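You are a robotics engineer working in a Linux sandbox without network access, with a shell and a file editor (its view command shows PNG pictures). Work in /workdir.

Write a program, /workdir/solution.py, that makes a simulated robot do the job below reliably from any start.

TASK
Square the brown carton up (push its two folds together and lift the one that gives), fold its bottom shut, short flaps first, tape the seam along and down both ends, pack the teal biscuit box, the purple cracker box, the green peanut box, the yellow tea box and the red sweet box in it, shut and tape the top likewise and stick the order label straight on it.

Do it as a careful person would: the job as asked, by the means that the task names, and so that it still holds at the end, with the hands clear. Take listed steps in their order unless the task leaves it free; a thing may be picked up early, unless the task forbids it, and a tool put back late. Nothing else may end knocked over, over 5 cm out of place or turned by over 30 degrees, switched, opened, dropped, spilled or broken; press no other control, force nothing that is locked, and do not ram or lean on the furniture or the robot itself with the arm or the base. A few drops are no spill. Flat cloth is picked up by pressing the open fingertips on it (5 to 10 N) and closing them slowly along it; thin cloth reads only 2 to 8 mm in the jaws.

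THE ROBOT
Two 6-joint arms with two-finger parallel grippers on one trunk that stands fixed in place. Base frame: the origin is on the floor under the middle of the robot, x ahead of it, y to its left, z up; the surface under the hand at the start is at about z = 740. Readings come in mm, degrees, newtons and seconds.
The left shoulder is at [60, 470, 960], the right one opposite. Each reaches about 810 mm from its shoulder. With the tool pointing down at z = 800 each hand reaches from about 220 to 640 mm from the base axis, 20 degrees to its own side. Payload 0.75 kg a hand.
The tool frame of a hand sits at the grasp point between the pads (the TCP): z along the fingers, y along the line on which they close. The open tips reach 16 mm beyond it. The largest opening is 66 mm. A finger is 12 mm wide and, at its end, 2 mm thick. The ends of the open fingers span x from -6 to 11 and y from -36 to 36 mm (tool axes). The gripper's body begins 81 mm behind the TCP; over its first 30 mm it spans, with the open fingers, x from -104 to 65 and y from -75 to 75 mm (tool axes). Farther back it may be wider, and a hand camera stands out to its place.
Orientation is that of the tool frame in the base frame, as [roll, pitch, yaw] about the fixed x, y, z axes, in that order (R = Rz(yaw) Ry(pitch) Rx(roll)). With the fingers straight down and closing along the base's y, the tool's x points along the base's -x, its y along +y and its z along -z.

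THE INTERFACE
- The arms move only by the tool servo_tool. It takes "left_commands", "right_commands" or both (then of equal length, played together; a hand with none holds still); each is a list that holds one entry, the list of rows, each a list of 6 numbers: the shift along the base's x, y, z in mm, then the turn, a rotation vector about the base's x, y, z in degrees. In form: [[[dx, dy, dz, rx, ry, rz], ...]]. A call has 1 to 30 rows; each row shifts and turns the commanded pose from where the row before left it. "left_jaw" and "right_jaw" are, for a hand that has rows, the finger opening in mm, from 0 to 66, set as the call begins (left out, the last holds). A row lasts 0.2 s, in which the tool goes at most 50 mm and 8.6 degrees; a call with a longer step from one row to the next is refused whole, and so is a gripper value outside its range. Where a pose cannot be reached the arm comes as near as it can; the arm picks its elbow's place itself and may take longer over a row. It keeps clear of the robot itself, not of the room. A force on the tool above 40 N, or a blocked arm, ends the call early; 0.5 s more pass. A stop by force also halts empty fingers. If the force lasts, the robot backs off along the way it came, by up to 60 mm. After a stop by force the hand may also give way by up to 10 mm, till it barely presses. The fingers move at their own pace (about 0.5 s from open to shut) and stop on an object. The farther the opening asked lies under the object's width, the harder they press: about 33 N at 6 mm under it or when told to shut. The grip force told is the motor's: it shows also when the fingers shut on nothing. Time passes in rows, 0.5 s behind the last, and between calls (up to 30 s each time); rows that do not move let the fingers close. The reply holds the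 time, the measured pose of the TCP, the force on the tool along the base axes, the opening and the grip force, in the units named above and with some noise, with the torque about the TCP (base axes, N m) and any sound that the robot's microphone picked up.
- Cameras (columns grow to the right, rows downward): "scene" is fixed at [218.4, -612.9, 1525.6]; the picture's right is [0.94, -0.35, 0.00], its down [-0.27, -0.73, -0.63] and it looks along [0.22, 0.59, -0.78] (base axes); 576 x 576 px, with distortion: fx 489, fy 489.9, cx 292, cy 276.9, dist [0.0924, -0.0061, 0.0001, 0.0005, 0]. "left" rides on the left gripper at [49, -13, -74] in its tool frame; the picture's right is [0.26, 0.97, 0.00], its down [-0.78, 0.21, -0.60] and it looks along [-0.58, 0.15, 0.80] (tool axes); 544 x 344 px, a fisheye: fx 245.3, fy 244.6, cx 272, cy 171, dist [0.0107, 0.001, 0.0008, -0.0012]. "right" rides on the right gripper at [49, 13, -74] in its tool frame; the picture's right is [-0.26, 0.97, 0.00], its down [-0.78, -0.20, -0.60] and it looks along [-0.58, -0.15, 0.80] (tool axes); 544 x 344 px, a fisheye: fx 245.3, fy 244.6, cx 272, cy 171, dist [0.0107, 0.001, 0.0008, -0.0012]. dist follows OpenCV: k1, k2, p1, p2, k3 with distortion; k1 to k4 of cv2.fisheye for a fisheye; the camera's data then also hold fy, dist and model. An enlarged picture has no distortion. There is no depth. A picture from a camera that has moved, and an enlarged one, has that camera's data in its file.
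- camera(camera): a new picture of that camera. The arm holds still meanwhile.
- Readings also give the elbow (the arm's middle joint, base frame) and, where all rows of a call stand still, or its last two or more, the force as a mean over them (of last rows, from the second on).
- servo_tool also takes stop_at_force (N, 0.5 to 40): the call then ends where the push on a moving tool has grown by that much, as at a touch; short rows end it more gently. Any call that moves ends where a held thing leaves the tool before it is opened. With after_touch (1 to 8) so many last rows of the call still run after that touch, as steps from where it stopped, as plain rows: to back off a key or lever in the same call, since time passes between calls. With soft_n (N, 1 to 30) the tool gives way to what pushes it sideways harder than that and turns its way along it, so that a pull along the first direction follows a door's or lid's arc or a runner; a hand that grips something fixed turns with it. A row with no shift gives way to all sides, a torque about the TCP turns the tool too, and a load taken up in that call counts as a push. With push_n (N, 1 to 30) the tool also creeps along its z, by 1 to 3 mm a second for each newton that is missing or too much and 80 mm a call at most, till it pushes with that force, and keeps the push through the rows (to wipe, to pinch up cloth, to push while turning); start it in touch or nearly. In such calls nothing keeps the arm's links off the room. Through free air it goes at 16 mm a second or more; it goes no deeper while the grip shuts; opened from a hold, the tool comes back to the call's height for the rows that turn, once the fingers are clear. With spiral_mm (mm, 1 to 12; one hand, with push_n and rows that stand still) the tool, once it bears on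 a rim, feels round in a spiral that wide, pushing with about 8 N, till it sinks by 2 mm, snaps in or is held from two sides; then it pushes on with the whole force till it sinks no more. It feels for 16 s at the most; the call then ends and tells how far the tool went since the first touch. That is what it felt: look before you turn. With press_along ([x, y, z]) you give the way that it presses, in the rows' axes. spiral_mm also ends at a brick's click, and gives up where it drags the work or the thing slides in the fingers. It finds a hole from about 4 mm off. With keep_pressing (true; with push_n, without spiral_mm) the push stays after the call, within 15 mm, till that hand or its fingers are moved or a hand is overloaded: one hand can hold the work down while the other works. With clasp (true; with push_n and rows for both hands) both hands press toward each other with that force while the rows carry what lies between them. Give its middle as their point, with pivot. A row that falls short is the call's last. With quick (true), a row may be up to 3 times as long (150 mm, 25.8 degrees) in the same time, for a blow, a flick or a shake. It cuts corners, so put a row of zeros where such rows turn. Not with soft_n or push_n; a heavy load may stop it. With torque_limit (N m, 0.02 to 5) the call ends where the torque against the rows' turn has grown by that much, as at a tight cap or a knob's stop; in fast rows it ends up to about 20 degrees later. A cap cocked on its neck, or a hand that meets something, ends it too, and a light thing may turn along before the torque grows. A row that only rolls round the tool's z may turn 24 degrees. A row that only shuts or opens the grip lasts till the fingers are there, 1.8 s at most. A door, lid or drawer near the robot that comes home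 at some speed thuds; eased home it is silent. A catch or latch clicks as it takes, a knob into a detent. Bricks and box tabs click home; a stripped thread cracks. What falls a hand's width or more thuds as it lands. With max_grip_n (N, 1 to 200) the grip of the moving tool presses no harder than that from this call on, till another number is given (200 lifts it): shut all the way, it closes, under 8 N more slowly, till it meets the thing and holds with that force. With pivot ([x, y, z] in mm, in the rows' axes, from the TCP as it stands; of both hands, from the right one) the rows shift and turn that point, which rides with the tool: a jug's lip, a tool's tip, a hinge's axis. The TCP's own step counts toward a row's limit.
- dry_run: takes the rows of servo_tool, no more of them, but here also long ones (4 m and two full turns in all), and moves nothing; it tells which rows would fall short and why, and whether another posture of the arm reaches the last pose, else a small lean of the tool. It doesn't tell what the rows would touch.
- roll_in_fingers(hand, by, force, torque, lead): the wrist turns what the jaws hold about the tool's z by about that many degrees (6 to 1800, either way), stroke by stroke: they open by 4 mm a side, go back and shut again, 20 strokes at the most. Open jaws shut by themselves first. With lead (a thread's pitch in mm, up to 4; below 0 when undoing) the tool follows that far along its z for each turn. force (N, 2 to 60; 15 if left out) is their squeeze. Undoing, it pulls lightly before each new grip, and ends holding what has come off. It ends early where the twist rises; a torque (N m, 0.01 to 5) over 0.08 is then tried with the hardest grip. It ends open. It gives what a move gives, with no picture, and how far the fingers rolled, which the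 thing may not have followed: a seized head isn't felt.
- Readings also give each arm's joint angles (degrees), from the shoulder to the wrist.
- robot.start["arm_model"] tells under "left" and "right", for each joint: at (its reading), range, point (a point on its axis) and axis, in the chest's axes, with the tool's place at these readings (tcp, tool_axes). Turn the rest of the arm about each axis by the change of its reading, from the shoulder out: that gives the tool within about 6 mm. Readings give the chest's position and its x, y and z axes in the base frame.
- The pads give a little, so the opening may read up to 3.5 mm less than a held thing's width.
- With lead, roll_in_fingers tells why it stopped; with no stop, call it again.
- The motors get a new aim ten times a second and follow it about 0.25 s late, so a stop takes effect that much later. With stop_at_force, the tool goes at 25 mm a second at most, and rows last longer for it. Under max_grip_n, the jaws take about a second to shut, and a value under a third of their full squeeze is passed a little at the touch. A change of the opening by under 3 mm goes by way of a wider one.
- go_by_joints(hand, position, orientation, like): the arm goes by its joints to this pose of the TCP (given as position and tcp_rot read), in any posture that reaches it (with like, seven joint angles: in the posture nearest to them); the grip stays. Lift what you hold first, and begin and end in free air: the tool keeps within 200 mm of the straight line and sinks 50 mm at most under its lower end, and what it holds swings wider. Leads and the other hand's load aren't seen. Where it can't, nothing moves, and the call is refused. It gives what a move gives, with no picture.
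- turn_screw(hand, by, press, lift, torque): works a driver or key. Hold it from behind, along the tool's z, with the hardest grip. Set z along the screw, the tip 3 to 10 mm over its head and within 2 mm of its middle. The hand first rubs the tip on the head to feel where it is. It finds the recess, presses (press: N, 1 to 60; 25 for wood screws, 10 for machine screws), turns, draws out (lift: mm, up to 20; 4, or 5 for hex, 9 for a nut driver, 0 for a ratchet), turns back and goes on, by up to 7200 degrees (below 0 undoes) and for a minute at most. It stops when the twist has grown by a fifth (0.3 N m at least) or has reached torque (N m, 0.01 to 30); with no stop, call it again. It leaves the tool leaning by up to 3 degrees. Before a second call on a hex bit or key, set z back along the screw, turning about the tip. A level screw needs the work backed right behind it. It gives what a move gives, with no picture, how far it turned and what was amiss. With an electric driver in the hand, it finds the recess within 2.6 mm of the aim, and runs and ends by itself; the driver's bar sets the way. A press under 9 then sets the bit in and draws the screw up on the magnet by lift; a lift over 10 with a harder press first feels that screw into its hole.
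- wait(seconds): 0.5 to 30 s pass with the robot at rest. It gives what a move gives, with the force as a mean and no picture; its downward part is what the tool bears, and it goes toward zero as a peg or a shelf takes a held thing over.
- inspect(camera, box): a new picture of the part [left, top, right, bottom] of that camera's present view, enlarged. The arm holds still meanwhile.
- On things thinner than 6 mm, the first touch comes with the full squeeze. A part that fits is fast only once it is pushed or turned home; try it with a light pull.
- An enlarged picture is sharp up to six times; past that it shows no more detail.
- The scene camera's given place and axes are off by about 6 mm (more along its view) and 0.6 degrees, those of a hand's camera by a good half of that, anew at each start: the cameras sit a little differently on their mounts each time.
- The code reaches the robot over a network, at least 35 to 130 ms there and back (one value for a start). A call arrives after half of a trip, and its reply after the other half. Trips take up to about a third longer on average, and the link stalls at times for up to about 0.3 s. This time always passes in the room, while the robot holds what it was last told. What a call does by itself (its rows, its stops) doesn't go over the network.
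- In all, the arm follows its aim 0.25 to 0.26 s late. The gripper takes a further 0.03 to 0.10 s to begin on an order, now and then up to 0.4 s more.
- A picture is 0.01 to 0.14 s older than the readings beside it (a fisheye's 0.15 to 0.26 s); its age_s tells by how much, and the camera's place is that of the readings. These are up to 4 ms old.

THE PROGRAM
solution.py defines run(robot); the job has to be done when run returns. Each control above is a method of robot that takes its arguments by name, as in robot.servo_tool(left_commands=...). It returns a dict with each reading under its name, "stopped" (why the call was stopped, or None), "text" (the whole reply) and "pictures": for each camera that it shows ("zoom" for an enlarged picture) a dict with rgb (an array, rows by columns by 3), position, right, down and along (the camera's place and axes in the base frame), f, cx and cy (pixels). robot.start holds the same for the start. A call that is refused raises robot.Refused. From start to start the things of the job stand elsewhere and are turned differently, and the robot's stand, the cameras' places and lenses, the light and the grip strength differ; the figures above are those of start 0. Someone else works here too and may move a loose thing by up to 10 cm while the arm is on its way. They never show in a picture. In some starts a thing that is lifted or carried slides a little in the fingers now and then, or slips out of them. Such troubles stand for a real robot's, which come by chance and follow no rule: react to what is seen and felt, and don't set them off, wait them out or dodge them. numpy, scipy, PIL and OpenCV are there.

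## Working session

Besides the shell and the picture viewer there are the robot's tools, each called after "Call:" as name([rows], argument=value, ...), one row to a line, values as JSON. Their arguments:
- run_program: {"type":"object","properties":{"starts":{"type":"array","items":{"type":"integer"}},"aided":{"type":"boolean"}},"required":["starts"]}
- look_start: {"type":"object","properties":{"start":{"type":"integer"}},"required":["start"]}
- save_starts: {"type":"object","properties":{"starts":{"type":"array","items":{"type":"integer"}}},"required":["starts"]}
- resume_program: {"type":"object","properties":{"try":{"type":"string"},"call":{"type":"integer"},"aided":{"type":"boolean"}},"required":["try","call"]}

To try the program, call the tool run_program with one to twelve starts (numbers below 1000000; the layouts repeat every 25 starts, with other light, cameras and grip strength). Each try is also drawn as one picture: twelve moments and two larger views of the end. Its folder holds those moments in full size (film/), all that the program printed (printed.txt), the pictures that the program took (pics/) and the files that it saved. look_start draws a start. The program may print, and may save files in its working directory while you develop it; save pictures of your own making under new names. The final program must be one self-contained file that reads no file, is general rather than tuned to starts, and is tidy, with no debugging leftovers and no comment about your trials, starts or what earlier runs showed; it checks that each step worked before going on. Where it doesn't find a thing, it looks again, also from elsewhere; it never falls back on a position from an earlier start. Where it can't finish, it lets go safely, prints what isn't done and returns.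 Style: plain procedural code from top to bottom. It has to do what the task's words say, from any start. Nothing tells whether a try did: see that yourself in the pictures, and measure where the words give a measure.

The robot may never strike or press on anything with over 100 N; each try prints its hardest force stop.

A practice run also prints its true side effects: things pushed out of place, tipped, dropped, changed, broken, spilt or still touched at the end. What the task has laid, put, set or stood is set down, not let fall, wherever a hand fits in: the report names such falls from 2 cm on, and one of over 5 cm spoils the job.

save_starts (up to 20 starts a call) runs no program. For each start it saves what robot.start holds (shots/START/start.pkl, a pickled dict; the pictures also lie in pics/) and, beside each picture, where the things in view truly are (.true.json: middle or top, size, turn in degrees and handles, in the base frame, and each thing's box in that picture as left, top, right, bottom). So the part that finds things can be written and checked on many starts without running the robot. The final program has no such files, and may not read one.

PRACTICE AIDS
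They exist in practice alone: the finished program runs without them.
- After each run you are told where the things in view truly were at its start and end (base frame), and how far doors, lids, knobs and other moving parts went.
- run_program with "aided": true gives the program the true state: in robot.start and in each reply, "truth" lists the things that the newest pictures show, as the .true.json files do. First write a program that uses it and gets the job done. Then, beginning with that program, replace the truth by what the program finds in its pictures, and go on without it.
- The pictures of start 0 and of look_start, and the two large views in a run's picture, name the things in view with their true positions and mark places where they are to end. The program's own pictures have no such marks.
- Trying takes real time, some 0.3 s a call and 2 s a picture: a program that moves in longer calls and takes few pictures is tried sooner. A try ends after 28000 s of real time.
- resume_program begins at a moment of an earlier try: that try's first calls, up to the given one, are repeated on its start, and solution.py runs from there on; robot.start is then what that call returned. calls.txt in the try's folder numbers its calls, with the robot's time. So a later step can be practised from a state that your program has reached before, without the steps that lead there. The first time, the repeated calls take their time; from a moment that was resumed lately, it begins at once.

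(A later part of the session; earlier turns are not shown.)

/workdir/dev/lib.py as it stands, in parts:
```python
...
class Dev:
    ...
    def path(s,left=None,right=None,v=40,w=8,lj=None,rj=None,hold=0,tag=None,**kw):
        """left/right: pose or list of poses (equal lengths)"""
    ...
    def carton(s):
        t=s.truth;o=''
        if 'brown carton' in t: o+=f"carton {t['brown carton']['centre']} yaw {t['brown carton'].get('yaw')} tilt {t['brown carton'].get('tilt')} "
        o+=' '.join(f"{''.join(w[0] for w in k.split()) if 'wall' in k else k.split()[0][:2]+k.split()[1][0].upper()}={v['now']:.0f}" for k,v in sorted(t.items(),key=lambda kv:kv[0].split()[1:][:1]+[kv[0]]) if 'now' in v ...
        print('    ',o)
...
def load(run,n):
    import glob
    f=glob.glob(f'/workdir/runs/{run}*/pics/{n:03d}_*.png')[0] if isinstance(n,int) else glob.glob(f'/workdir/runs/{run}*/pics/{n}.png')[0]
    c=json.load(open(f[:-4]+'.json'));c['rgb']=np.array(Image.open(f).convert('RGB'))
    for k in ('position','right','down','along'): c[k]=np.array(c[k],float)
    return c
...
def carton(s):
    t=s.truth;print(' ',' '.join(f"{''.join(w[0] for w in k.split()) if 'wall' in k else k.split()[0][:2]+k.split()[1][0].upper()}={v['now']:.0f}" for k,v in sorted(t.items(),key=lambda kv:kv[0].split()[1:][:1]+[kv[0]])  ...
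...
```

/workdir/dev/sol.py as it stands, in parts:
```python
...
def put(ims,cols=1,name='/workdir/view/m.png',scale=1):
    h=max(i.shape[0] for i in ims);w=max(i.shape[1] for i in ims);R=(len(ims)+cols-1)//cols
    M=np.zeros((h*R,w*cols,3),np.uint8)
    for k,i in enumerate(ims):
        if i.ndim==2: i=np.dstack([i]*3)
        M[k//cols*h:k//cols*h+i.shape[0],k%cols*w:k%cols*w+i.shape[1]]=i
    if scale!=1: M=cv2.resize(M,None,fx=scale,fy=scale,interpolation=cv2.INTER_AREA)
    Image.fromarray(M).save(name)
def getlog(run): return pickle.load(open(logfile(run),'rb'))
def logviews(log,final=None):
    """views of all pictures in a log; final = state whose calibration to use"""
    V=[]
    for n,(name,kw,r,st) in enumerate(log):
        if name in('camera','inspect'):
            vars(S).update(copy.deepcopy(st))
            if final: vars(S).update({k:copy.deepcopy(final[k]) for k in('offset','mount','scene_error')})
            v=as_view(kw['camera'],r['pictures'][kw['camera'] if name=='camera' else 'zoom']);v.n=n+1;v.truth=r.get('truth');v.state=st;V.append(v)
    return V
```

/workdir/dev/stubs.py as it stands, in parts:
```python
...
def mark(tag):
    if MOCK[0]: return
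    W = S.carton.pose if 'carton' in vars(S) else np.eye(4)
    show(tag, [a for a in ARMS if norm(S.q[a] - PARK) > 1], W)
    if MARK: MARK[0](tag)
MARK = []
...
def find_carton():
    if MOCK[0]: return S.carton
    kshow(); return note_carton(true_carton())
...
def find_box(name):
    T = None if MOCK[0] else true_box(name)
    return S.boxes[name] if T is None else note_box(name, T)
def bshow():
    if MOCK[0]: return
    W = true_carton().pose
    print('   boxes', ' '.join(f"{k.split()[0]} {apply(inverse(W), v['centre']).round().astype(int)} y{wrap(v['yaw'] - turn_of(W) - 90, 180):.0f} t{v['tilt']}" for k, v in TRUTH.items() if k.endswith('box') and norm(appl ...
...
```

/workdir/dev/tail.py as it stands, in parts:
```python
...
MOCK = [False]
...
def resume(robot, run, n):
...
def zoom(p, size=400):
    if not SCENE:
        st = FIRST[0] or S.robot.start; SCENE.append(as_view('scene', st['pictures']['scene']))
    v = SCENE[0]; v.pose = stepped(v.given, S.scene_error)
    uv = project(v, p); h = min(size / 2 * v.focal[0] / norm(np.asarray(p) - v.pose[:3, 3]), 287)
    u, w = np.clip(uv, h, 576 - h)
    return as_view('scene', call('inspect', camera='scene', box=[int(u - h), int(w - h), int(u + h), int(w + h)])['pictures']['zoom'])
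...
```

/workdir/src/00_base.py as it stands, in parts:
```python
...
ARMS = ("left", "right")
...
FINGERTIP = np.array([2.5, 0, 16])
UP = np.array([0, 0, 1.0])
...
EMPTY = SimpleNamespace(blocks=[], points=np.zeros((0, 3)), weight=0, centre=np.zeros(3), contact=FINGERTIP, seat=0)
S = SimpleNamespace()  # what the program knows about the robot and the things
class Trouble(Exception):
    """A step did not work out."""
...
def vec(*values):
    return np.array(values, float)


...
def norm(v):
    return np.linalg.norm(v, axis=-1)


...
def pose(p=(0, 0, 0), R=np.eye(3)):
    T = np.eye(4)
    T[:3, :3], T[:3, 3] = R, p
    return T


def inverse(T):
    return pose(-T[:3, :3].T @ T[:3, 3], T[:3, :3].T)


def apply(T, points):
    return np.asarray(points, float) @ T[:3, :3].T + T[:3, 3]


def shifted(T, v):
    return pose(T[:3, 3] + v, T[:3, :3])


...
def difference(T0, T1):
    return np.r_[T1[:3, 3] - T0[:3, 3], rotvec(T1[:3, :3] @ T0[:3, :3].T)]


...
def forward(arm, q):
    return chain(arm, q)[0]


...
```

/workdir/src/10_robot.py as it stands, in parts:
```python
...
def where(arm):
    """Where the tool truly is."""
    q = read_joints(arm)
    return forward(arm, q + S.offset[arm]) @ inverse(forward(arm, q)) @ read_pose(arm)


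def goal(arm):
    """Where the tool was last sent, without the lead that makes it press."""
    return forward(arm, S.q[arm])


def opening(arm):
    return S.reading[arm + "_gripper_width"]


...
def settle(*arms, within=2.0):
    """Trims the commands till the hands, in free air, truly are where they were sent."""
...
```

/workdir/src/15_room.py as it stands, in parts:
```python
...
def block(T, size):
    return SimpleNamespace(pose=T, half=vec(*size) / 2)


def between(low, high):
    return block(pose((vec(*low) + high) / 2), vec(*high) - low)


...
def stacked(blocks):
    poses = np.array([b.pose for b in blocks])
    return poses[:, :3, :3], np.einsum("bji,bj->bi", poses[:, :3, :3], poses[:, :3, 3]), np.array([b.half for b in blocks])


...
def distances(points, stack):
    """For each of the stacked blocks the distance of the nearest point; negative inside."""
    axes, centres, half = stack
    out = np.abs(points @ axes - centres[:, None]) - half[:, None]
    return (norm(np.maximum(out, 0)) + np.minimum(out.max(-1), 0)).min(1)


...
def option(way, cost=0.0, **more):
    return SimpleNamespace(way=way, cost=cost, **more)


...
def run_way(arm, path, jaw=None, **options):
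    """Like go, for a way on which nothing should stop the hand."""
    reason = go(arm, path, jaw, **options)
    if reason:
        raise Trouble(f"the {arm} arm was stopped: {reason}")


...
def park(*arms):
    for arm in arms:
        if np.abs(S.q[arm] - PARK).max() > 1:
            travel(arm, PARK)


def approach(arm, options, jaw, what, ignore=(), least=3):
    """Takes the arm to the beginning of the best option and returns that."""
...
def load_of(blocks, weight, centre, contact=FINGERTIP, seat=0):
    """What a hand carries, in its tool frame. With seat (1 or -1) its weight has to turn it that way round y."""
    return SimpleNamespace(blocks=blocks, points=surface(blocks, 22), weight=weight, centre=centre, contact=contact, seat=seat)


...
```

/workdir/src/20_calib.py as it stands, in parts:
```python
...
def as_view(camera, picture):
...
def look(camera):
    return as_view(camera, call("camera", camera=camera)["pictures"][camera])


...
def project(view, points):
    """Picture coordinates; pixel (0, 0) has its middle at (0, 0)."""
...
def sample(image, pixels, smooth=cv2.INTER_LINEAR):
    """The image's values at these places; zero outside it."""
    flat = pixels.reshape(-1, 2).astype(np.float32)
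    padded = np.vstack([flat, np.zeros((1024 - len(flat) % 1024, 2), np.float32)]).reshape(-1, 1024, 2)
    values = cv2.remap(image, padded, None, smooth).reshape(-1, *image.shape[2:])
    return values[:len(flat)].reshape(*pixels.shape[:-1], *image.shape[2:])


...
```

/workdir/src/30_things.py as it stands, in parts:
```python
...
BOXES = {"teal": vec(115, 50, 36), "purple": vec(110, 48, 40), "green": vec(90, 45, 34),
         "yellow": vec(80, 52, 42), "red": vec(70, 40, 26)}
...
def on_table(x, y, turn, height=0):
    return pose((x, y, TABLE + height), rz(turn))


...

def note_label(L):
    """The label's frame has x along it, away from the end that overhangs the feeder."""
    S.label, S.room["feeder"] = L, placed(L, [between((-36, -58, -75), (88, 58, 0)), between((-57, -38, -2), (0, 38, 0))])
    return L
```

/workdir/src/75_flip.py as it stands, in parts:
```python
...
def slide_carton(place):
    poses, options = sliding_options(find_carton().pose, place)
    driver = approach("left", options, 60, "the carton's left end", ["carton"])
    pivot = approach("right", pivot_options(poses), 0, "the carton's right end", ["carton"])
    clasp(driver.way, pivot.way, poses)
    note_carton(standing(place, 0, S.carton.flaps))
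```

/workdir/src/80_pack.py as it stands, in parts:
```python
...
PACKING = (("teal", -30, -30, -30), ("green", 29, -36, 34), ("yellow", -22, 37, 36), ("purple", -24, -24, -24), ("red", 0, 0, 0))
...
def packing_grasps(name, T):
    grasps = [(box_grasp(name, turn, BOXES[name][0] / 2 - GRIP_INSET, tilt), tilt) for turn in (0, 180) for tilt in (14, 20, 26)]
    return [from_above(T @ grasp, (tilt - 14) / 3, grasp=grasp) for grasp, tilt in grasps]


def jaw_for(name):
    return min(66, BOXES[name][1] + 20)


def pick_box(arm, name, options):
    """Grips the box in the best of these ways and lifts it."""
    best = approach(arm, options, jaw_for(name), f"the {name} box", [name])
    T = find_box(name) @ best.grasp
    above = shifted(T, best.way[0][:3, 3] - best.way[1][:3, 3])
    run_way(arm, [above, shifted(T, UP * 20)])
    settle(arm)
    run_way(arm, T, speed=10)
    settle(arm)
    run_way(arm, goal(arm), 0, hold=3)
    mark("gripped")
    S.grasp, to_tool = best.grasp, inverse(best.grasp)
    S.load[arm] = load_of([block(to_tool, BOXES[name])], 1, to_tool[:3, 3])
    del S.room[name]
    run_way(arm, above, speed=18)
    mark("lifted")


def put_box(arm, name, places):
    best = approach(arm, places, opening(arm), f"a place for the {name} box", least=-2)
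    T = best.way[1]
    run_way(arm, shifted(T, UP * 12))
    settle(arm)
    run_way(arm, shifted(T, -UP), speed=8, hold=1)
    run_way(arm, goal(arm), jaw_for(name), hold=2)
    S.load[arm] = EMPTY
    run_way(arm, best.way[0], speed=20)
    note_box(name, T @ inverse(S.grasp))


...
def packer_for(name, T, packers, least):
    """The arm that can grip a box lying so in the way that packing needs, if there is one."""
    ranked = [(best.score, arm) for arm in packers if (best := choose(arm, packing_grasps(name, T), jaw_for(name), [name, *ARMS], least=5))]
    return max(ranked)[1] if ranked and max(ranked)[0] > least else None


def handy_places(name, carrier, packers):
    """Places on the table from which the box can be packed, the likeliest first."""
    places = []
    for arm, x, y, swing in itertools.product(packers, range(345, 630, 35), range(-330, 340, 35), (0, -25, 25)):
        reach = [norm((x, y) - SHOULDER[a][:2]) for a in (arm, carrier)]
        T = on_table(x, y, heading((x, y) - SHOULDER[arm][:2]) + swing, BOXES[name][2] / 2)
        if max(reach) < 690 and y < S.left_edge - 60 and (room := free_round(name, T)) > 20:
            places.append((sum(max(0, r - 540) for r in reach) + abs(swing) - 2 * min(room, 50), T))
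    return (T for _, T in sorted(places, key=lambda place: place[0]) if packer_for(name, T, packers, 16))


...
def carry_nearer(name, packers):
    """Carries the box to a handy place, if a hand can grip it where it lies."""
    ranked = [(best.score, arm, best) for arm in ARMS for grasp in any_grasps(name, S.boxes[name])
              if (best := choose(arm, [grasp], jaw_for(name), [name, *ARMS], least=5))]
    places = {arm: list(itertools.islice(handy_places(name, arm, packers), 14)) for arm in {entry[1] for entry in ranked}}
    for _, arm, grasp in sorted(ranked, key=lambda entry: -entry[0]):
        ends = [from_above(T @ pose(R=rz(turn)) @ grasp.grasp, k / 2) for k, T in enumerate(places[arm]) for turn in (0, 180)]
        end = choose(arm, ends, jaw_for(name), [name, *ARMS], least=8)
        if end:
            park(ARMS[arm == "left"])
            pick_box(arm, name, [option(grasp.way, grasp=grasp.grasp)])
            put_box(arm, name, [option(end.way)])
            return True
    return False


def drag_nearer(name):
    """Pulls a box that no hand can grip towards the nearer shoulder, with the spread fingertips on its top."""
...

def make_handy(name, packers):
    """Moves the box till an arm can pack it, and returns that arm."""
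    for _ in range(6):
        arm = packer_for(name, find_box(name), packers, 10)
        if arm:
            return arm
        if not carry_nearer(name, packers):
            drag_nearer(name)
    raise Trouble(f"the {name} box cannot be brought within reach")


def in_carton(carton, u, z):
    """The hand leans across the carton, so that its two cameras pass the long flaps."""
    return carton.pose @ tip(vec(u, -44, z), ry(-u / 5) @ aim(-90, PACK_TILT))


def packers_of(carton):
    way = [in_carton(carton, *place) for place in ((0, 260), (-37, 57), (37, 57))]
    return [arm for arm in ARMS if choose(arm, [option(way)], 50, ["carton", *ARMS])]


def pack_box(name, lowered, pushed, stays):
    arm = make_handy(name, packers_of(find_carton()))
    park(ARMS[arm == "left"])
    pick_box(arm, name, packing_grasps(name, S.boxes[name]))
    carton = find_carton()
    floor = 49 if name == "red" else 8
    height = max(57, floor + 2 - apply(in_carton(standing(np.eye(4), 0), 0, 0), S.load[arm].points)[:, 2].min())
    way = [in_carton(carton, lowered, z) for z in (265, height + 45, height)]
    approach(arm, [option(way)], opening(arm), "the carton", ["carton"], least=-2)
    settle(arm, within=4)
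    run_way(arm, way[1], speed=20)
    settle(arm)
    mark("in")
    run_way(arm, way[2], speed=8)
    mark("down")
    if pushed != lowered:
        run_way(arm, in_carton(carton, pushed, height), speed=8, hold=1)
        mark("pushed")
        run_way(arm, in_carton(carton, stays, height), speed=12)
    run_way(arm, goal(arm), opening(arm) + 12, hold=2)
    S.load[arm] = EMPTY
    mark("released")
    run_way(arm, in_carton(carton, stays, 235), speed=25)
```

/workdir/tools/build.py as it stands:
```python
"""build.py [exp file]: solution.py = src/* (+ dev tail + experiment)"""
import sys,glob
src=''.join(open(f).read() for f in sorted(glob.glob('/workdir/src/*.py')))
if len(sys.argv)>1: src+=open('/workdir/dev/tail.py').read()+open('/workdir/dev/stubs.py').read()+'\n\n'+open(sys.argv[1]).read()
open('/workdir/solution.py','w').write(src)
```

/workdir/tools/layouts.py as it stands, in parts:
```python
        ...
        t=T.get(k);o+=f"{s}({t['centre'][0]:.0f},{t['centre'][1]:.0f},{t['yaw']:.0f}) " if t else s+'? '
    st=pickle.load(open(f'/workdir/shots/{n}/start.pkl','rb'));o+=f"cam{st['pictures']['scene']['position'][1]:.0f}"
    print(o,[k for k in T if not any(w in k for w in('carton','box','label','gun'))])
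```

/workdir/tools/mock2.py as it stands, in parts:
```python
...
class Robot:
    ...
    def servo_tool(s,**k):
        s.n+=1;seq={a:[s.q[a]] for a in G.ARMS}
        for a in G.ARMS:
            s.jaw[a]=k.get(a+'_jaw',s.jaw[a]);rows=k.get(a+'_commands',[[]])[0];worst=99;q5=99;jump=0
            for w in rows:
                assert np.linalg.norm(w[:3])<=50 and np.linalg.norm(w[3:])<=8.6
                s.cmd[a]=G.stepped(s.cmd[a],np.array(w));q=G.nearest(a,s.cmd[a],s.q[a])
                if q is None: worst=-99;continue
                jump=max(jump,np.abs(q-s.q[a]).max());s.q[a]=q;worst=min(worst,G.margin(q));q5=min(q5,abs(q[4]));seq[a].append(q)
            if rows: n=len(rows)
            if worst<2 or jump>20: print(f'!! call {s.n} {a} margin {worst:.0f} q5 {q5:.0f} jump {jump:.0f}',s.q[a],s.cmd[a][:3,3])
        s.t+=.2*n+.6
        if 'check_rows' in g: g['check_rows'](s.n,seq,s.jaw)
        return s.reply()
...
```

View /workdir/view/m.png

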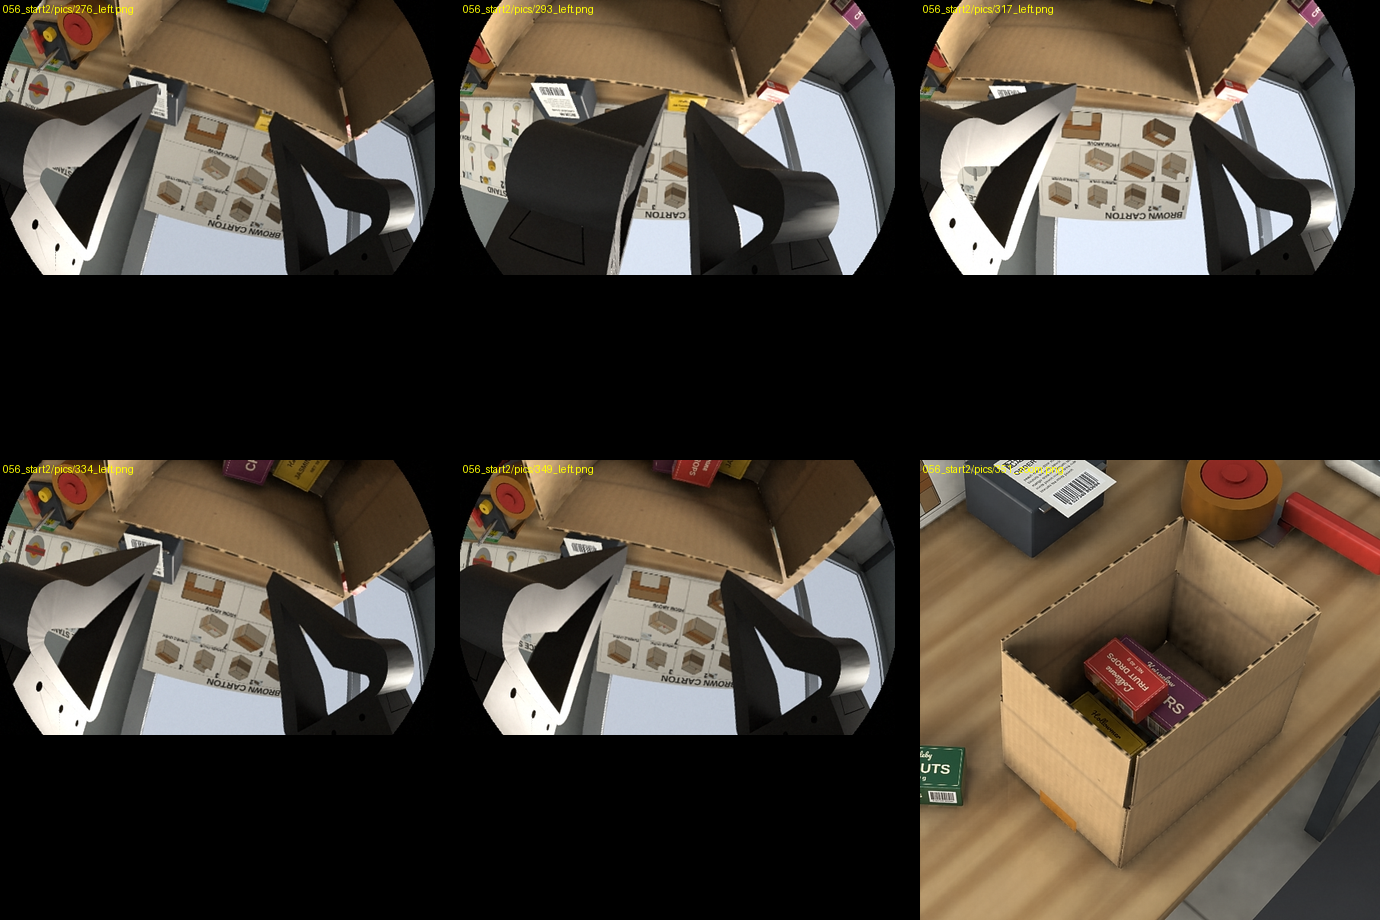

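```bash
cd /workdir; cat > /tmp/t.py <<'E'
import sys;sys.path.insert(0,'/workdir/dev')
from sol import *
st,log=getlog('056');last={}
for n,e in enumerate(log):
    for t in e[2].get('truth',[]):
        if any(w in t['name'] for w in('green','collar','gun','stem','teal')) and n>150:
            c=t['centre']
            if t['name'] not in last or norm(vec(*c)-last[t['name']][0])>1.5:
                if 'gun' not in t['name'] or n>168: print(n+1,t['name'],c,'last seen',last.get(t['name'],(0,0))[1],e[0])
            last[t['name']]=vec(*c),n+1
for n in range(187,196): s=log[n][3];print(n+1,log[n][0],forward('right',s['q']['right'])[:3,3],s['q']['right'])
E
timeout 300 python3 /tmp/t.py
```

```text
152 teal biscuit box [356.0, 227.0, 758.0] last seen 0 servo_tool
152 green peanut box [509.0, 253.0, 757.0] last seen 0 servo_tool
160 silver stem [600.0, -462.0, 796.0] last seen 0 servo_tool
163 yellow collar [556.0, -455.0, 762.0] last seen 0 servo_tool
163 silver stem [609.0, -456.0, 797.0] last seen 160 servo_tool
195 red tape gun [483.0, -311.0, 769.0] last seen 187 servo_tool
195 yellow collar [564.0, -445.0, 762.0] last seen 187 servo_tool
204 teal biscuit box [353.0, 227.0, 826.0] last seen 203 servo_tool
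205 teal biscuit box [378.0, -17.0, 993.0] last seen 204 servo_tool
206 teal biscuit box [379.0, -16.0, 828.0] last seen 205 servo_tool
207 teal biscuit box [378.0, -16.0, 826.0] last seen 206 servo_tool
208 teal biscuit box [376.0, -17.0, 781.0] last seen 207 servo_tool
209 teal biscuit box [378.0, -17.0, 765.0] last seen 208 servo_tool
213 green peanut box [500.0, 195.0, 757.0] last seen 212 servo_tool
245 teal biscuit box [379.0, -19.0, 764.0] last seen 244 servo_tool
246 teal biscuit box [379.0, -21.0, 765.0] last seen 245 servo_tool
188 servo_tool [ 244.6 -453.8 1028.1] [  5. -48. 136.   0.  72.   0.]
189 servo_tool [ 526.9 -143.7  827.3] [19.7 63.4 43.1 48.4 88.6  9.5]
190 servo_tool [ 526.9 -143.7  827.3] [19.7 63.4 43.1 48.4 88.6  9.5]
191 servo_tool [ 512.7 -132.6  819.3] [21.3 61.2 49.1 49.  85.   7.6]
192 servo_tool [ 368.2 -116.4  819.3] [ 40.2  24.5 125.7 126.9  26.6 -28.7]
193 servo_tool [ 367.6 -131.3  829.3] [ 38.2  21.7 127.9 123.1  27.1 -26.4]
194 servo_tool [ 367.6 -131.3  829.3] [ 38.2  21.7 127.9 123.1  27.1 -26.4]
195 servo_tool [ 244.6 -453.8 1028.1] [  5. -48. 136.   0.  72.   0.]
196 servo_tool [ 244.6 -453.8 1028.1] [  5. -48. 136.   0.  72.   0.]
```

```bash
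cd /workdir
cat > /tmp/t.py <<'E'
import sys;sys.path.insert(0,'/workdir/dev')
from sol import *
S.offset=S.mount={a:np.zeros(6) for a in ARMS};S.scene_error=np.zeros(6);ims=[]
for n in range(25):
    st=pickle.load(open(f'/workdir/shots/{n}/start.pkl','rb'));v=as_view('scene',st['pictures']['scene'])
    if v.pose[1,3]<0: continue
    y,x=np.meshgrid(np.arange(400,-900,-2.6),np.arange(900,150,-2.6))
    im=sample(v.rgb,project(v,np.dstack([x,y,0*x+745]))).copy()
    for g in range(-800,400,200): cv2.line(im,(int((400-g)/2.6),0),(int((400-g)/2.6),8),(255,0,0));cv2.putText(im,str(g),(int((400-g)/2.6),20),0,.35,(255,0,0))
    cv2.line(im,(0,int((900-265)/2.6)),(500,int((900-265)/2.6)),(0,255,0));cv2.putText(im,str(n),(5,280),0,.7,(255,255,0),2)
    ims.append(im)
print(len(ims));put(ims[:12],4)
E
timeout 300 python3 /tmp/t.py
```

```text
10
```

View /workdir/view/m.png

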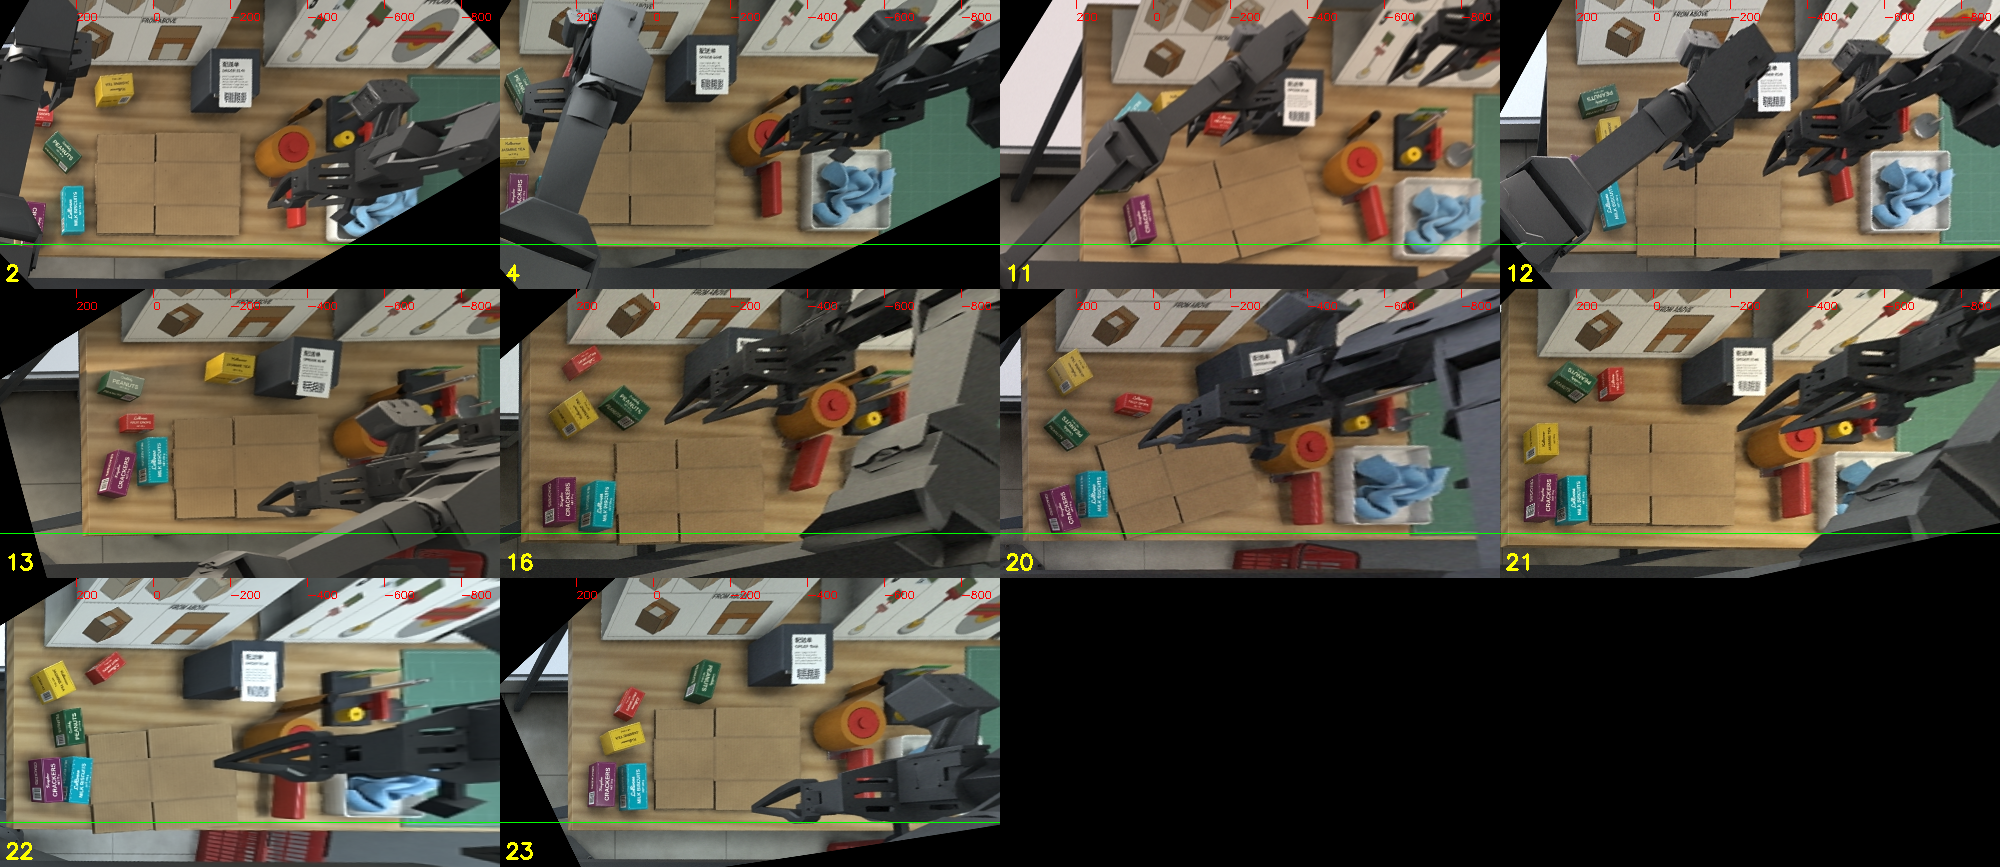

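```bash
cd /workdir; python3 - <<'E'
p='/workdir/src/30_things.py';s=open(p).read()
s=s.replace('''def note_label(L):''','''def note_neighbours(G):
    """The things of another job stand to the right of the gun: a low tray in front, taller parts behind it."""
    y = G[1, 3]
    S.room["neighbours"] = [between((200, -1200, 700), (900, y - 90, 792)), between((480, -1200, 700), (900, y - 108, 862))]


def note_label(L):''');open(p,'w').write(s)
p='/workdir/src/80_pack.py';s=open(p).read()
a=s.index('def pick_box');b=s.index('def put_box')
s=s[:a]+'''def holds_box(arm, name):
    return -5 < opening(arm) - BOXES[name][1] < 3


def pick_box(arm, name, options):
    """Grips the box in the best of these ways and lifts it. Tells whether the hand has it."""
    expected = S.boxes[name]
    best = approach(arm, options, jaw_for(name), f"the {name} box", [name])
    rise = best.way[0][:3, 3] - best.way[1][:3, 3]
    found = find_box(name)
    if norm(difference(expected, found) / (12, 12, 12, 6, 6, 6)) > 1:
        return False
    T = found @ best.grasp
    run_way(arm, [shifted(T, rise), shifted(T, UP * 20)])
    settle(arm)
    run_way(arm, T, speed=10)
    if (where(arm) - T)[2, 3] < 5:
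        settle(arm)
        run_way(arm, goal(arm), 0, hold=3)
    mark("gripped")
    if holds_box(arm, name):
        S.grasp, to_tool = best.grasp, inverse(best.grasp)
        S.load[arm] = load_of([block(to_tool, BOXES[name])], 1, to_tool[:3, 3])
        run_way(arm, shifted(T, rise), speed=18)
        mark("lifted")
    if holds_box(arm, name):
        del S.room[name]
        return True
    S.load[arm] = EMPTY
    run_way(arm, goal(arm), 66, hold=2)
    run_way(arm, shifted(T, rise), speed=18)
    return False


'''+s[b:]
s=s.replace('''            pick_box(arm, name, [option(grasp.way, grasp=grasp.grasp)])
            put_box(arm, name, [option(end.way)])
''','''            if pick_box(arm, name, [option(grasp.way, grasp=grasp.grasp)]):
                put_box(arm, name, [option(end.way)])
''')
a=s.index('def make_handy');b=s.index('def in_carton')
s=s[:a]+'''def take_box(name, packers):
    """Moves the box till an arm can pack it, picks it up, and returns that arm."""
    for _ in range(9):
        arm = packer_for(name, find_box(name), packers, 10)
        if arm:
            park(ARMS[arm == "left"])
            if pick_box(arm, name, packing_grasps(name, S.boxes[name])):
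                return arm
        elif not carry_nearer(name, packers):
            drag_nearer(name)
    raise Trouble(f"the {name} box could not be picked up")


'''+s[b:]
s=s.replace('''    arm = make_handy(name, packers_of(find_carton()))
    park(ARMS[arm == "left"])
    pick_box(arm, name, packing_grasps(name, S.boxes[name]))
''','''    arm = take_box(name, packers_of(find_carton()))
''').replace("y < S.left_edge - 60","y < S.leftmost")
open(p,'w').write(s)
p='/workdir/tools/mock2.py';s=open(p).read()
s=s.replace("s.jaw[a]=k.get(a+'_jaw',s.jaw[a]);","s.jaw[a]=k.get(a+'_jaw',s.jaw[a]) if k.get(a+'_jaw')!=0 else g['mock_width'](a);");open(p,'w').write(s)
E
cat >> dev/stubs.py <<'E'
def mock_width(arm):
    p = apply(goal(arm), FINGERTIP)
    for name, blocks in S.room.items():
        if (name in BOXES or name == 'gun') and distances(p[None], stacked(blocks)).min() < -3: return 22 if name == 'gun' else BOXES[name][1] - 2
    return 0
E
cat > exp/pack1.py <<'E'
def run(robot):
    resume(robot, '056', 210); note_neighbours(S.gun); S.leftmost = 326
    def cb(tag):
        if tag in ('down', 'pushed', 'released'): bshow()
    MARK.append(cb)
    for plan in PACKING[1:]:
        print(plan, packers_of(S.carton))
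        if not MOCK[0]: look('scene')
        pack_box(*plan); find_carton(); bshow(); S.room.pop(plan[0], None)
    park(*ARMS); zoom(apply(S.carton.pose, (0, 0, 100)), 420)
    slide_carton(on_table(410, -55, 145)); park(*ARMS); find_carton(); bshow(); zoom(apply(S.carton.pose, (0, 0, 100)), 420)
E
python3 tools/build.py exp/pack1.py; time timeout 500 python3 tools/mock2.py | grep -v ' [678]$'
```

```text
('green', 29, -36, 34) ['left']
   call 215 left: table 0 green -15
('yellow', -22, 37, 36) ['left']
   call 225 left: yellow -4
   call 226 left: yellow -4
   call 232 left: table 0 yellow -17
('purple', -24, -24, -24) ['left']
   call 244 left: table 0 purple -16
   call 247 left: carton 1
   call 248 left: carton 1
('red', 0, 0, 0) ['left']
   call 254 left: table 0 red -9
mock ok, time 128 calls 269
real	0m5.444s
user	0m5.603s
sys	0m0.044s
```

```bash
cd /workdir; ls; ls src dev tools exp; wc -l src/*.py
```

```text
cal
dev
exp
log2.pkl
pics
runs
shots
solution.py
src
start0
tools
view
dev:
__pycache__
lib.py
sol.py
stubs.py
tail.py

exp:
common.py
flip1.py
gun1.py
handpic.py
long1.py
pack1.py
survey.py
tape1.py
tape2.py
tape3.py
tape4.py
tape5.py
tape6.py
tape7.py

src:
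00_base.py
10_robot.py
15_room.py
20_calib.py
30_things.py
60_flaps.py
70_tape.py
75_flip.py
80_pack.py

tools:
build.py
last.py
layouts.py
mock.py
mock2.py
montage.py
trace.py
  197 src/00_base.py
  171 src/10_robot.py
  208 src/15_room.py
  193 src/20_calib.py
   69 src/30_things.py
   87 src/60_flaps.py
  111 src/70_tape.py
   76 src/75_flip.py
  191 src/80_pack.py
 1303 total
```

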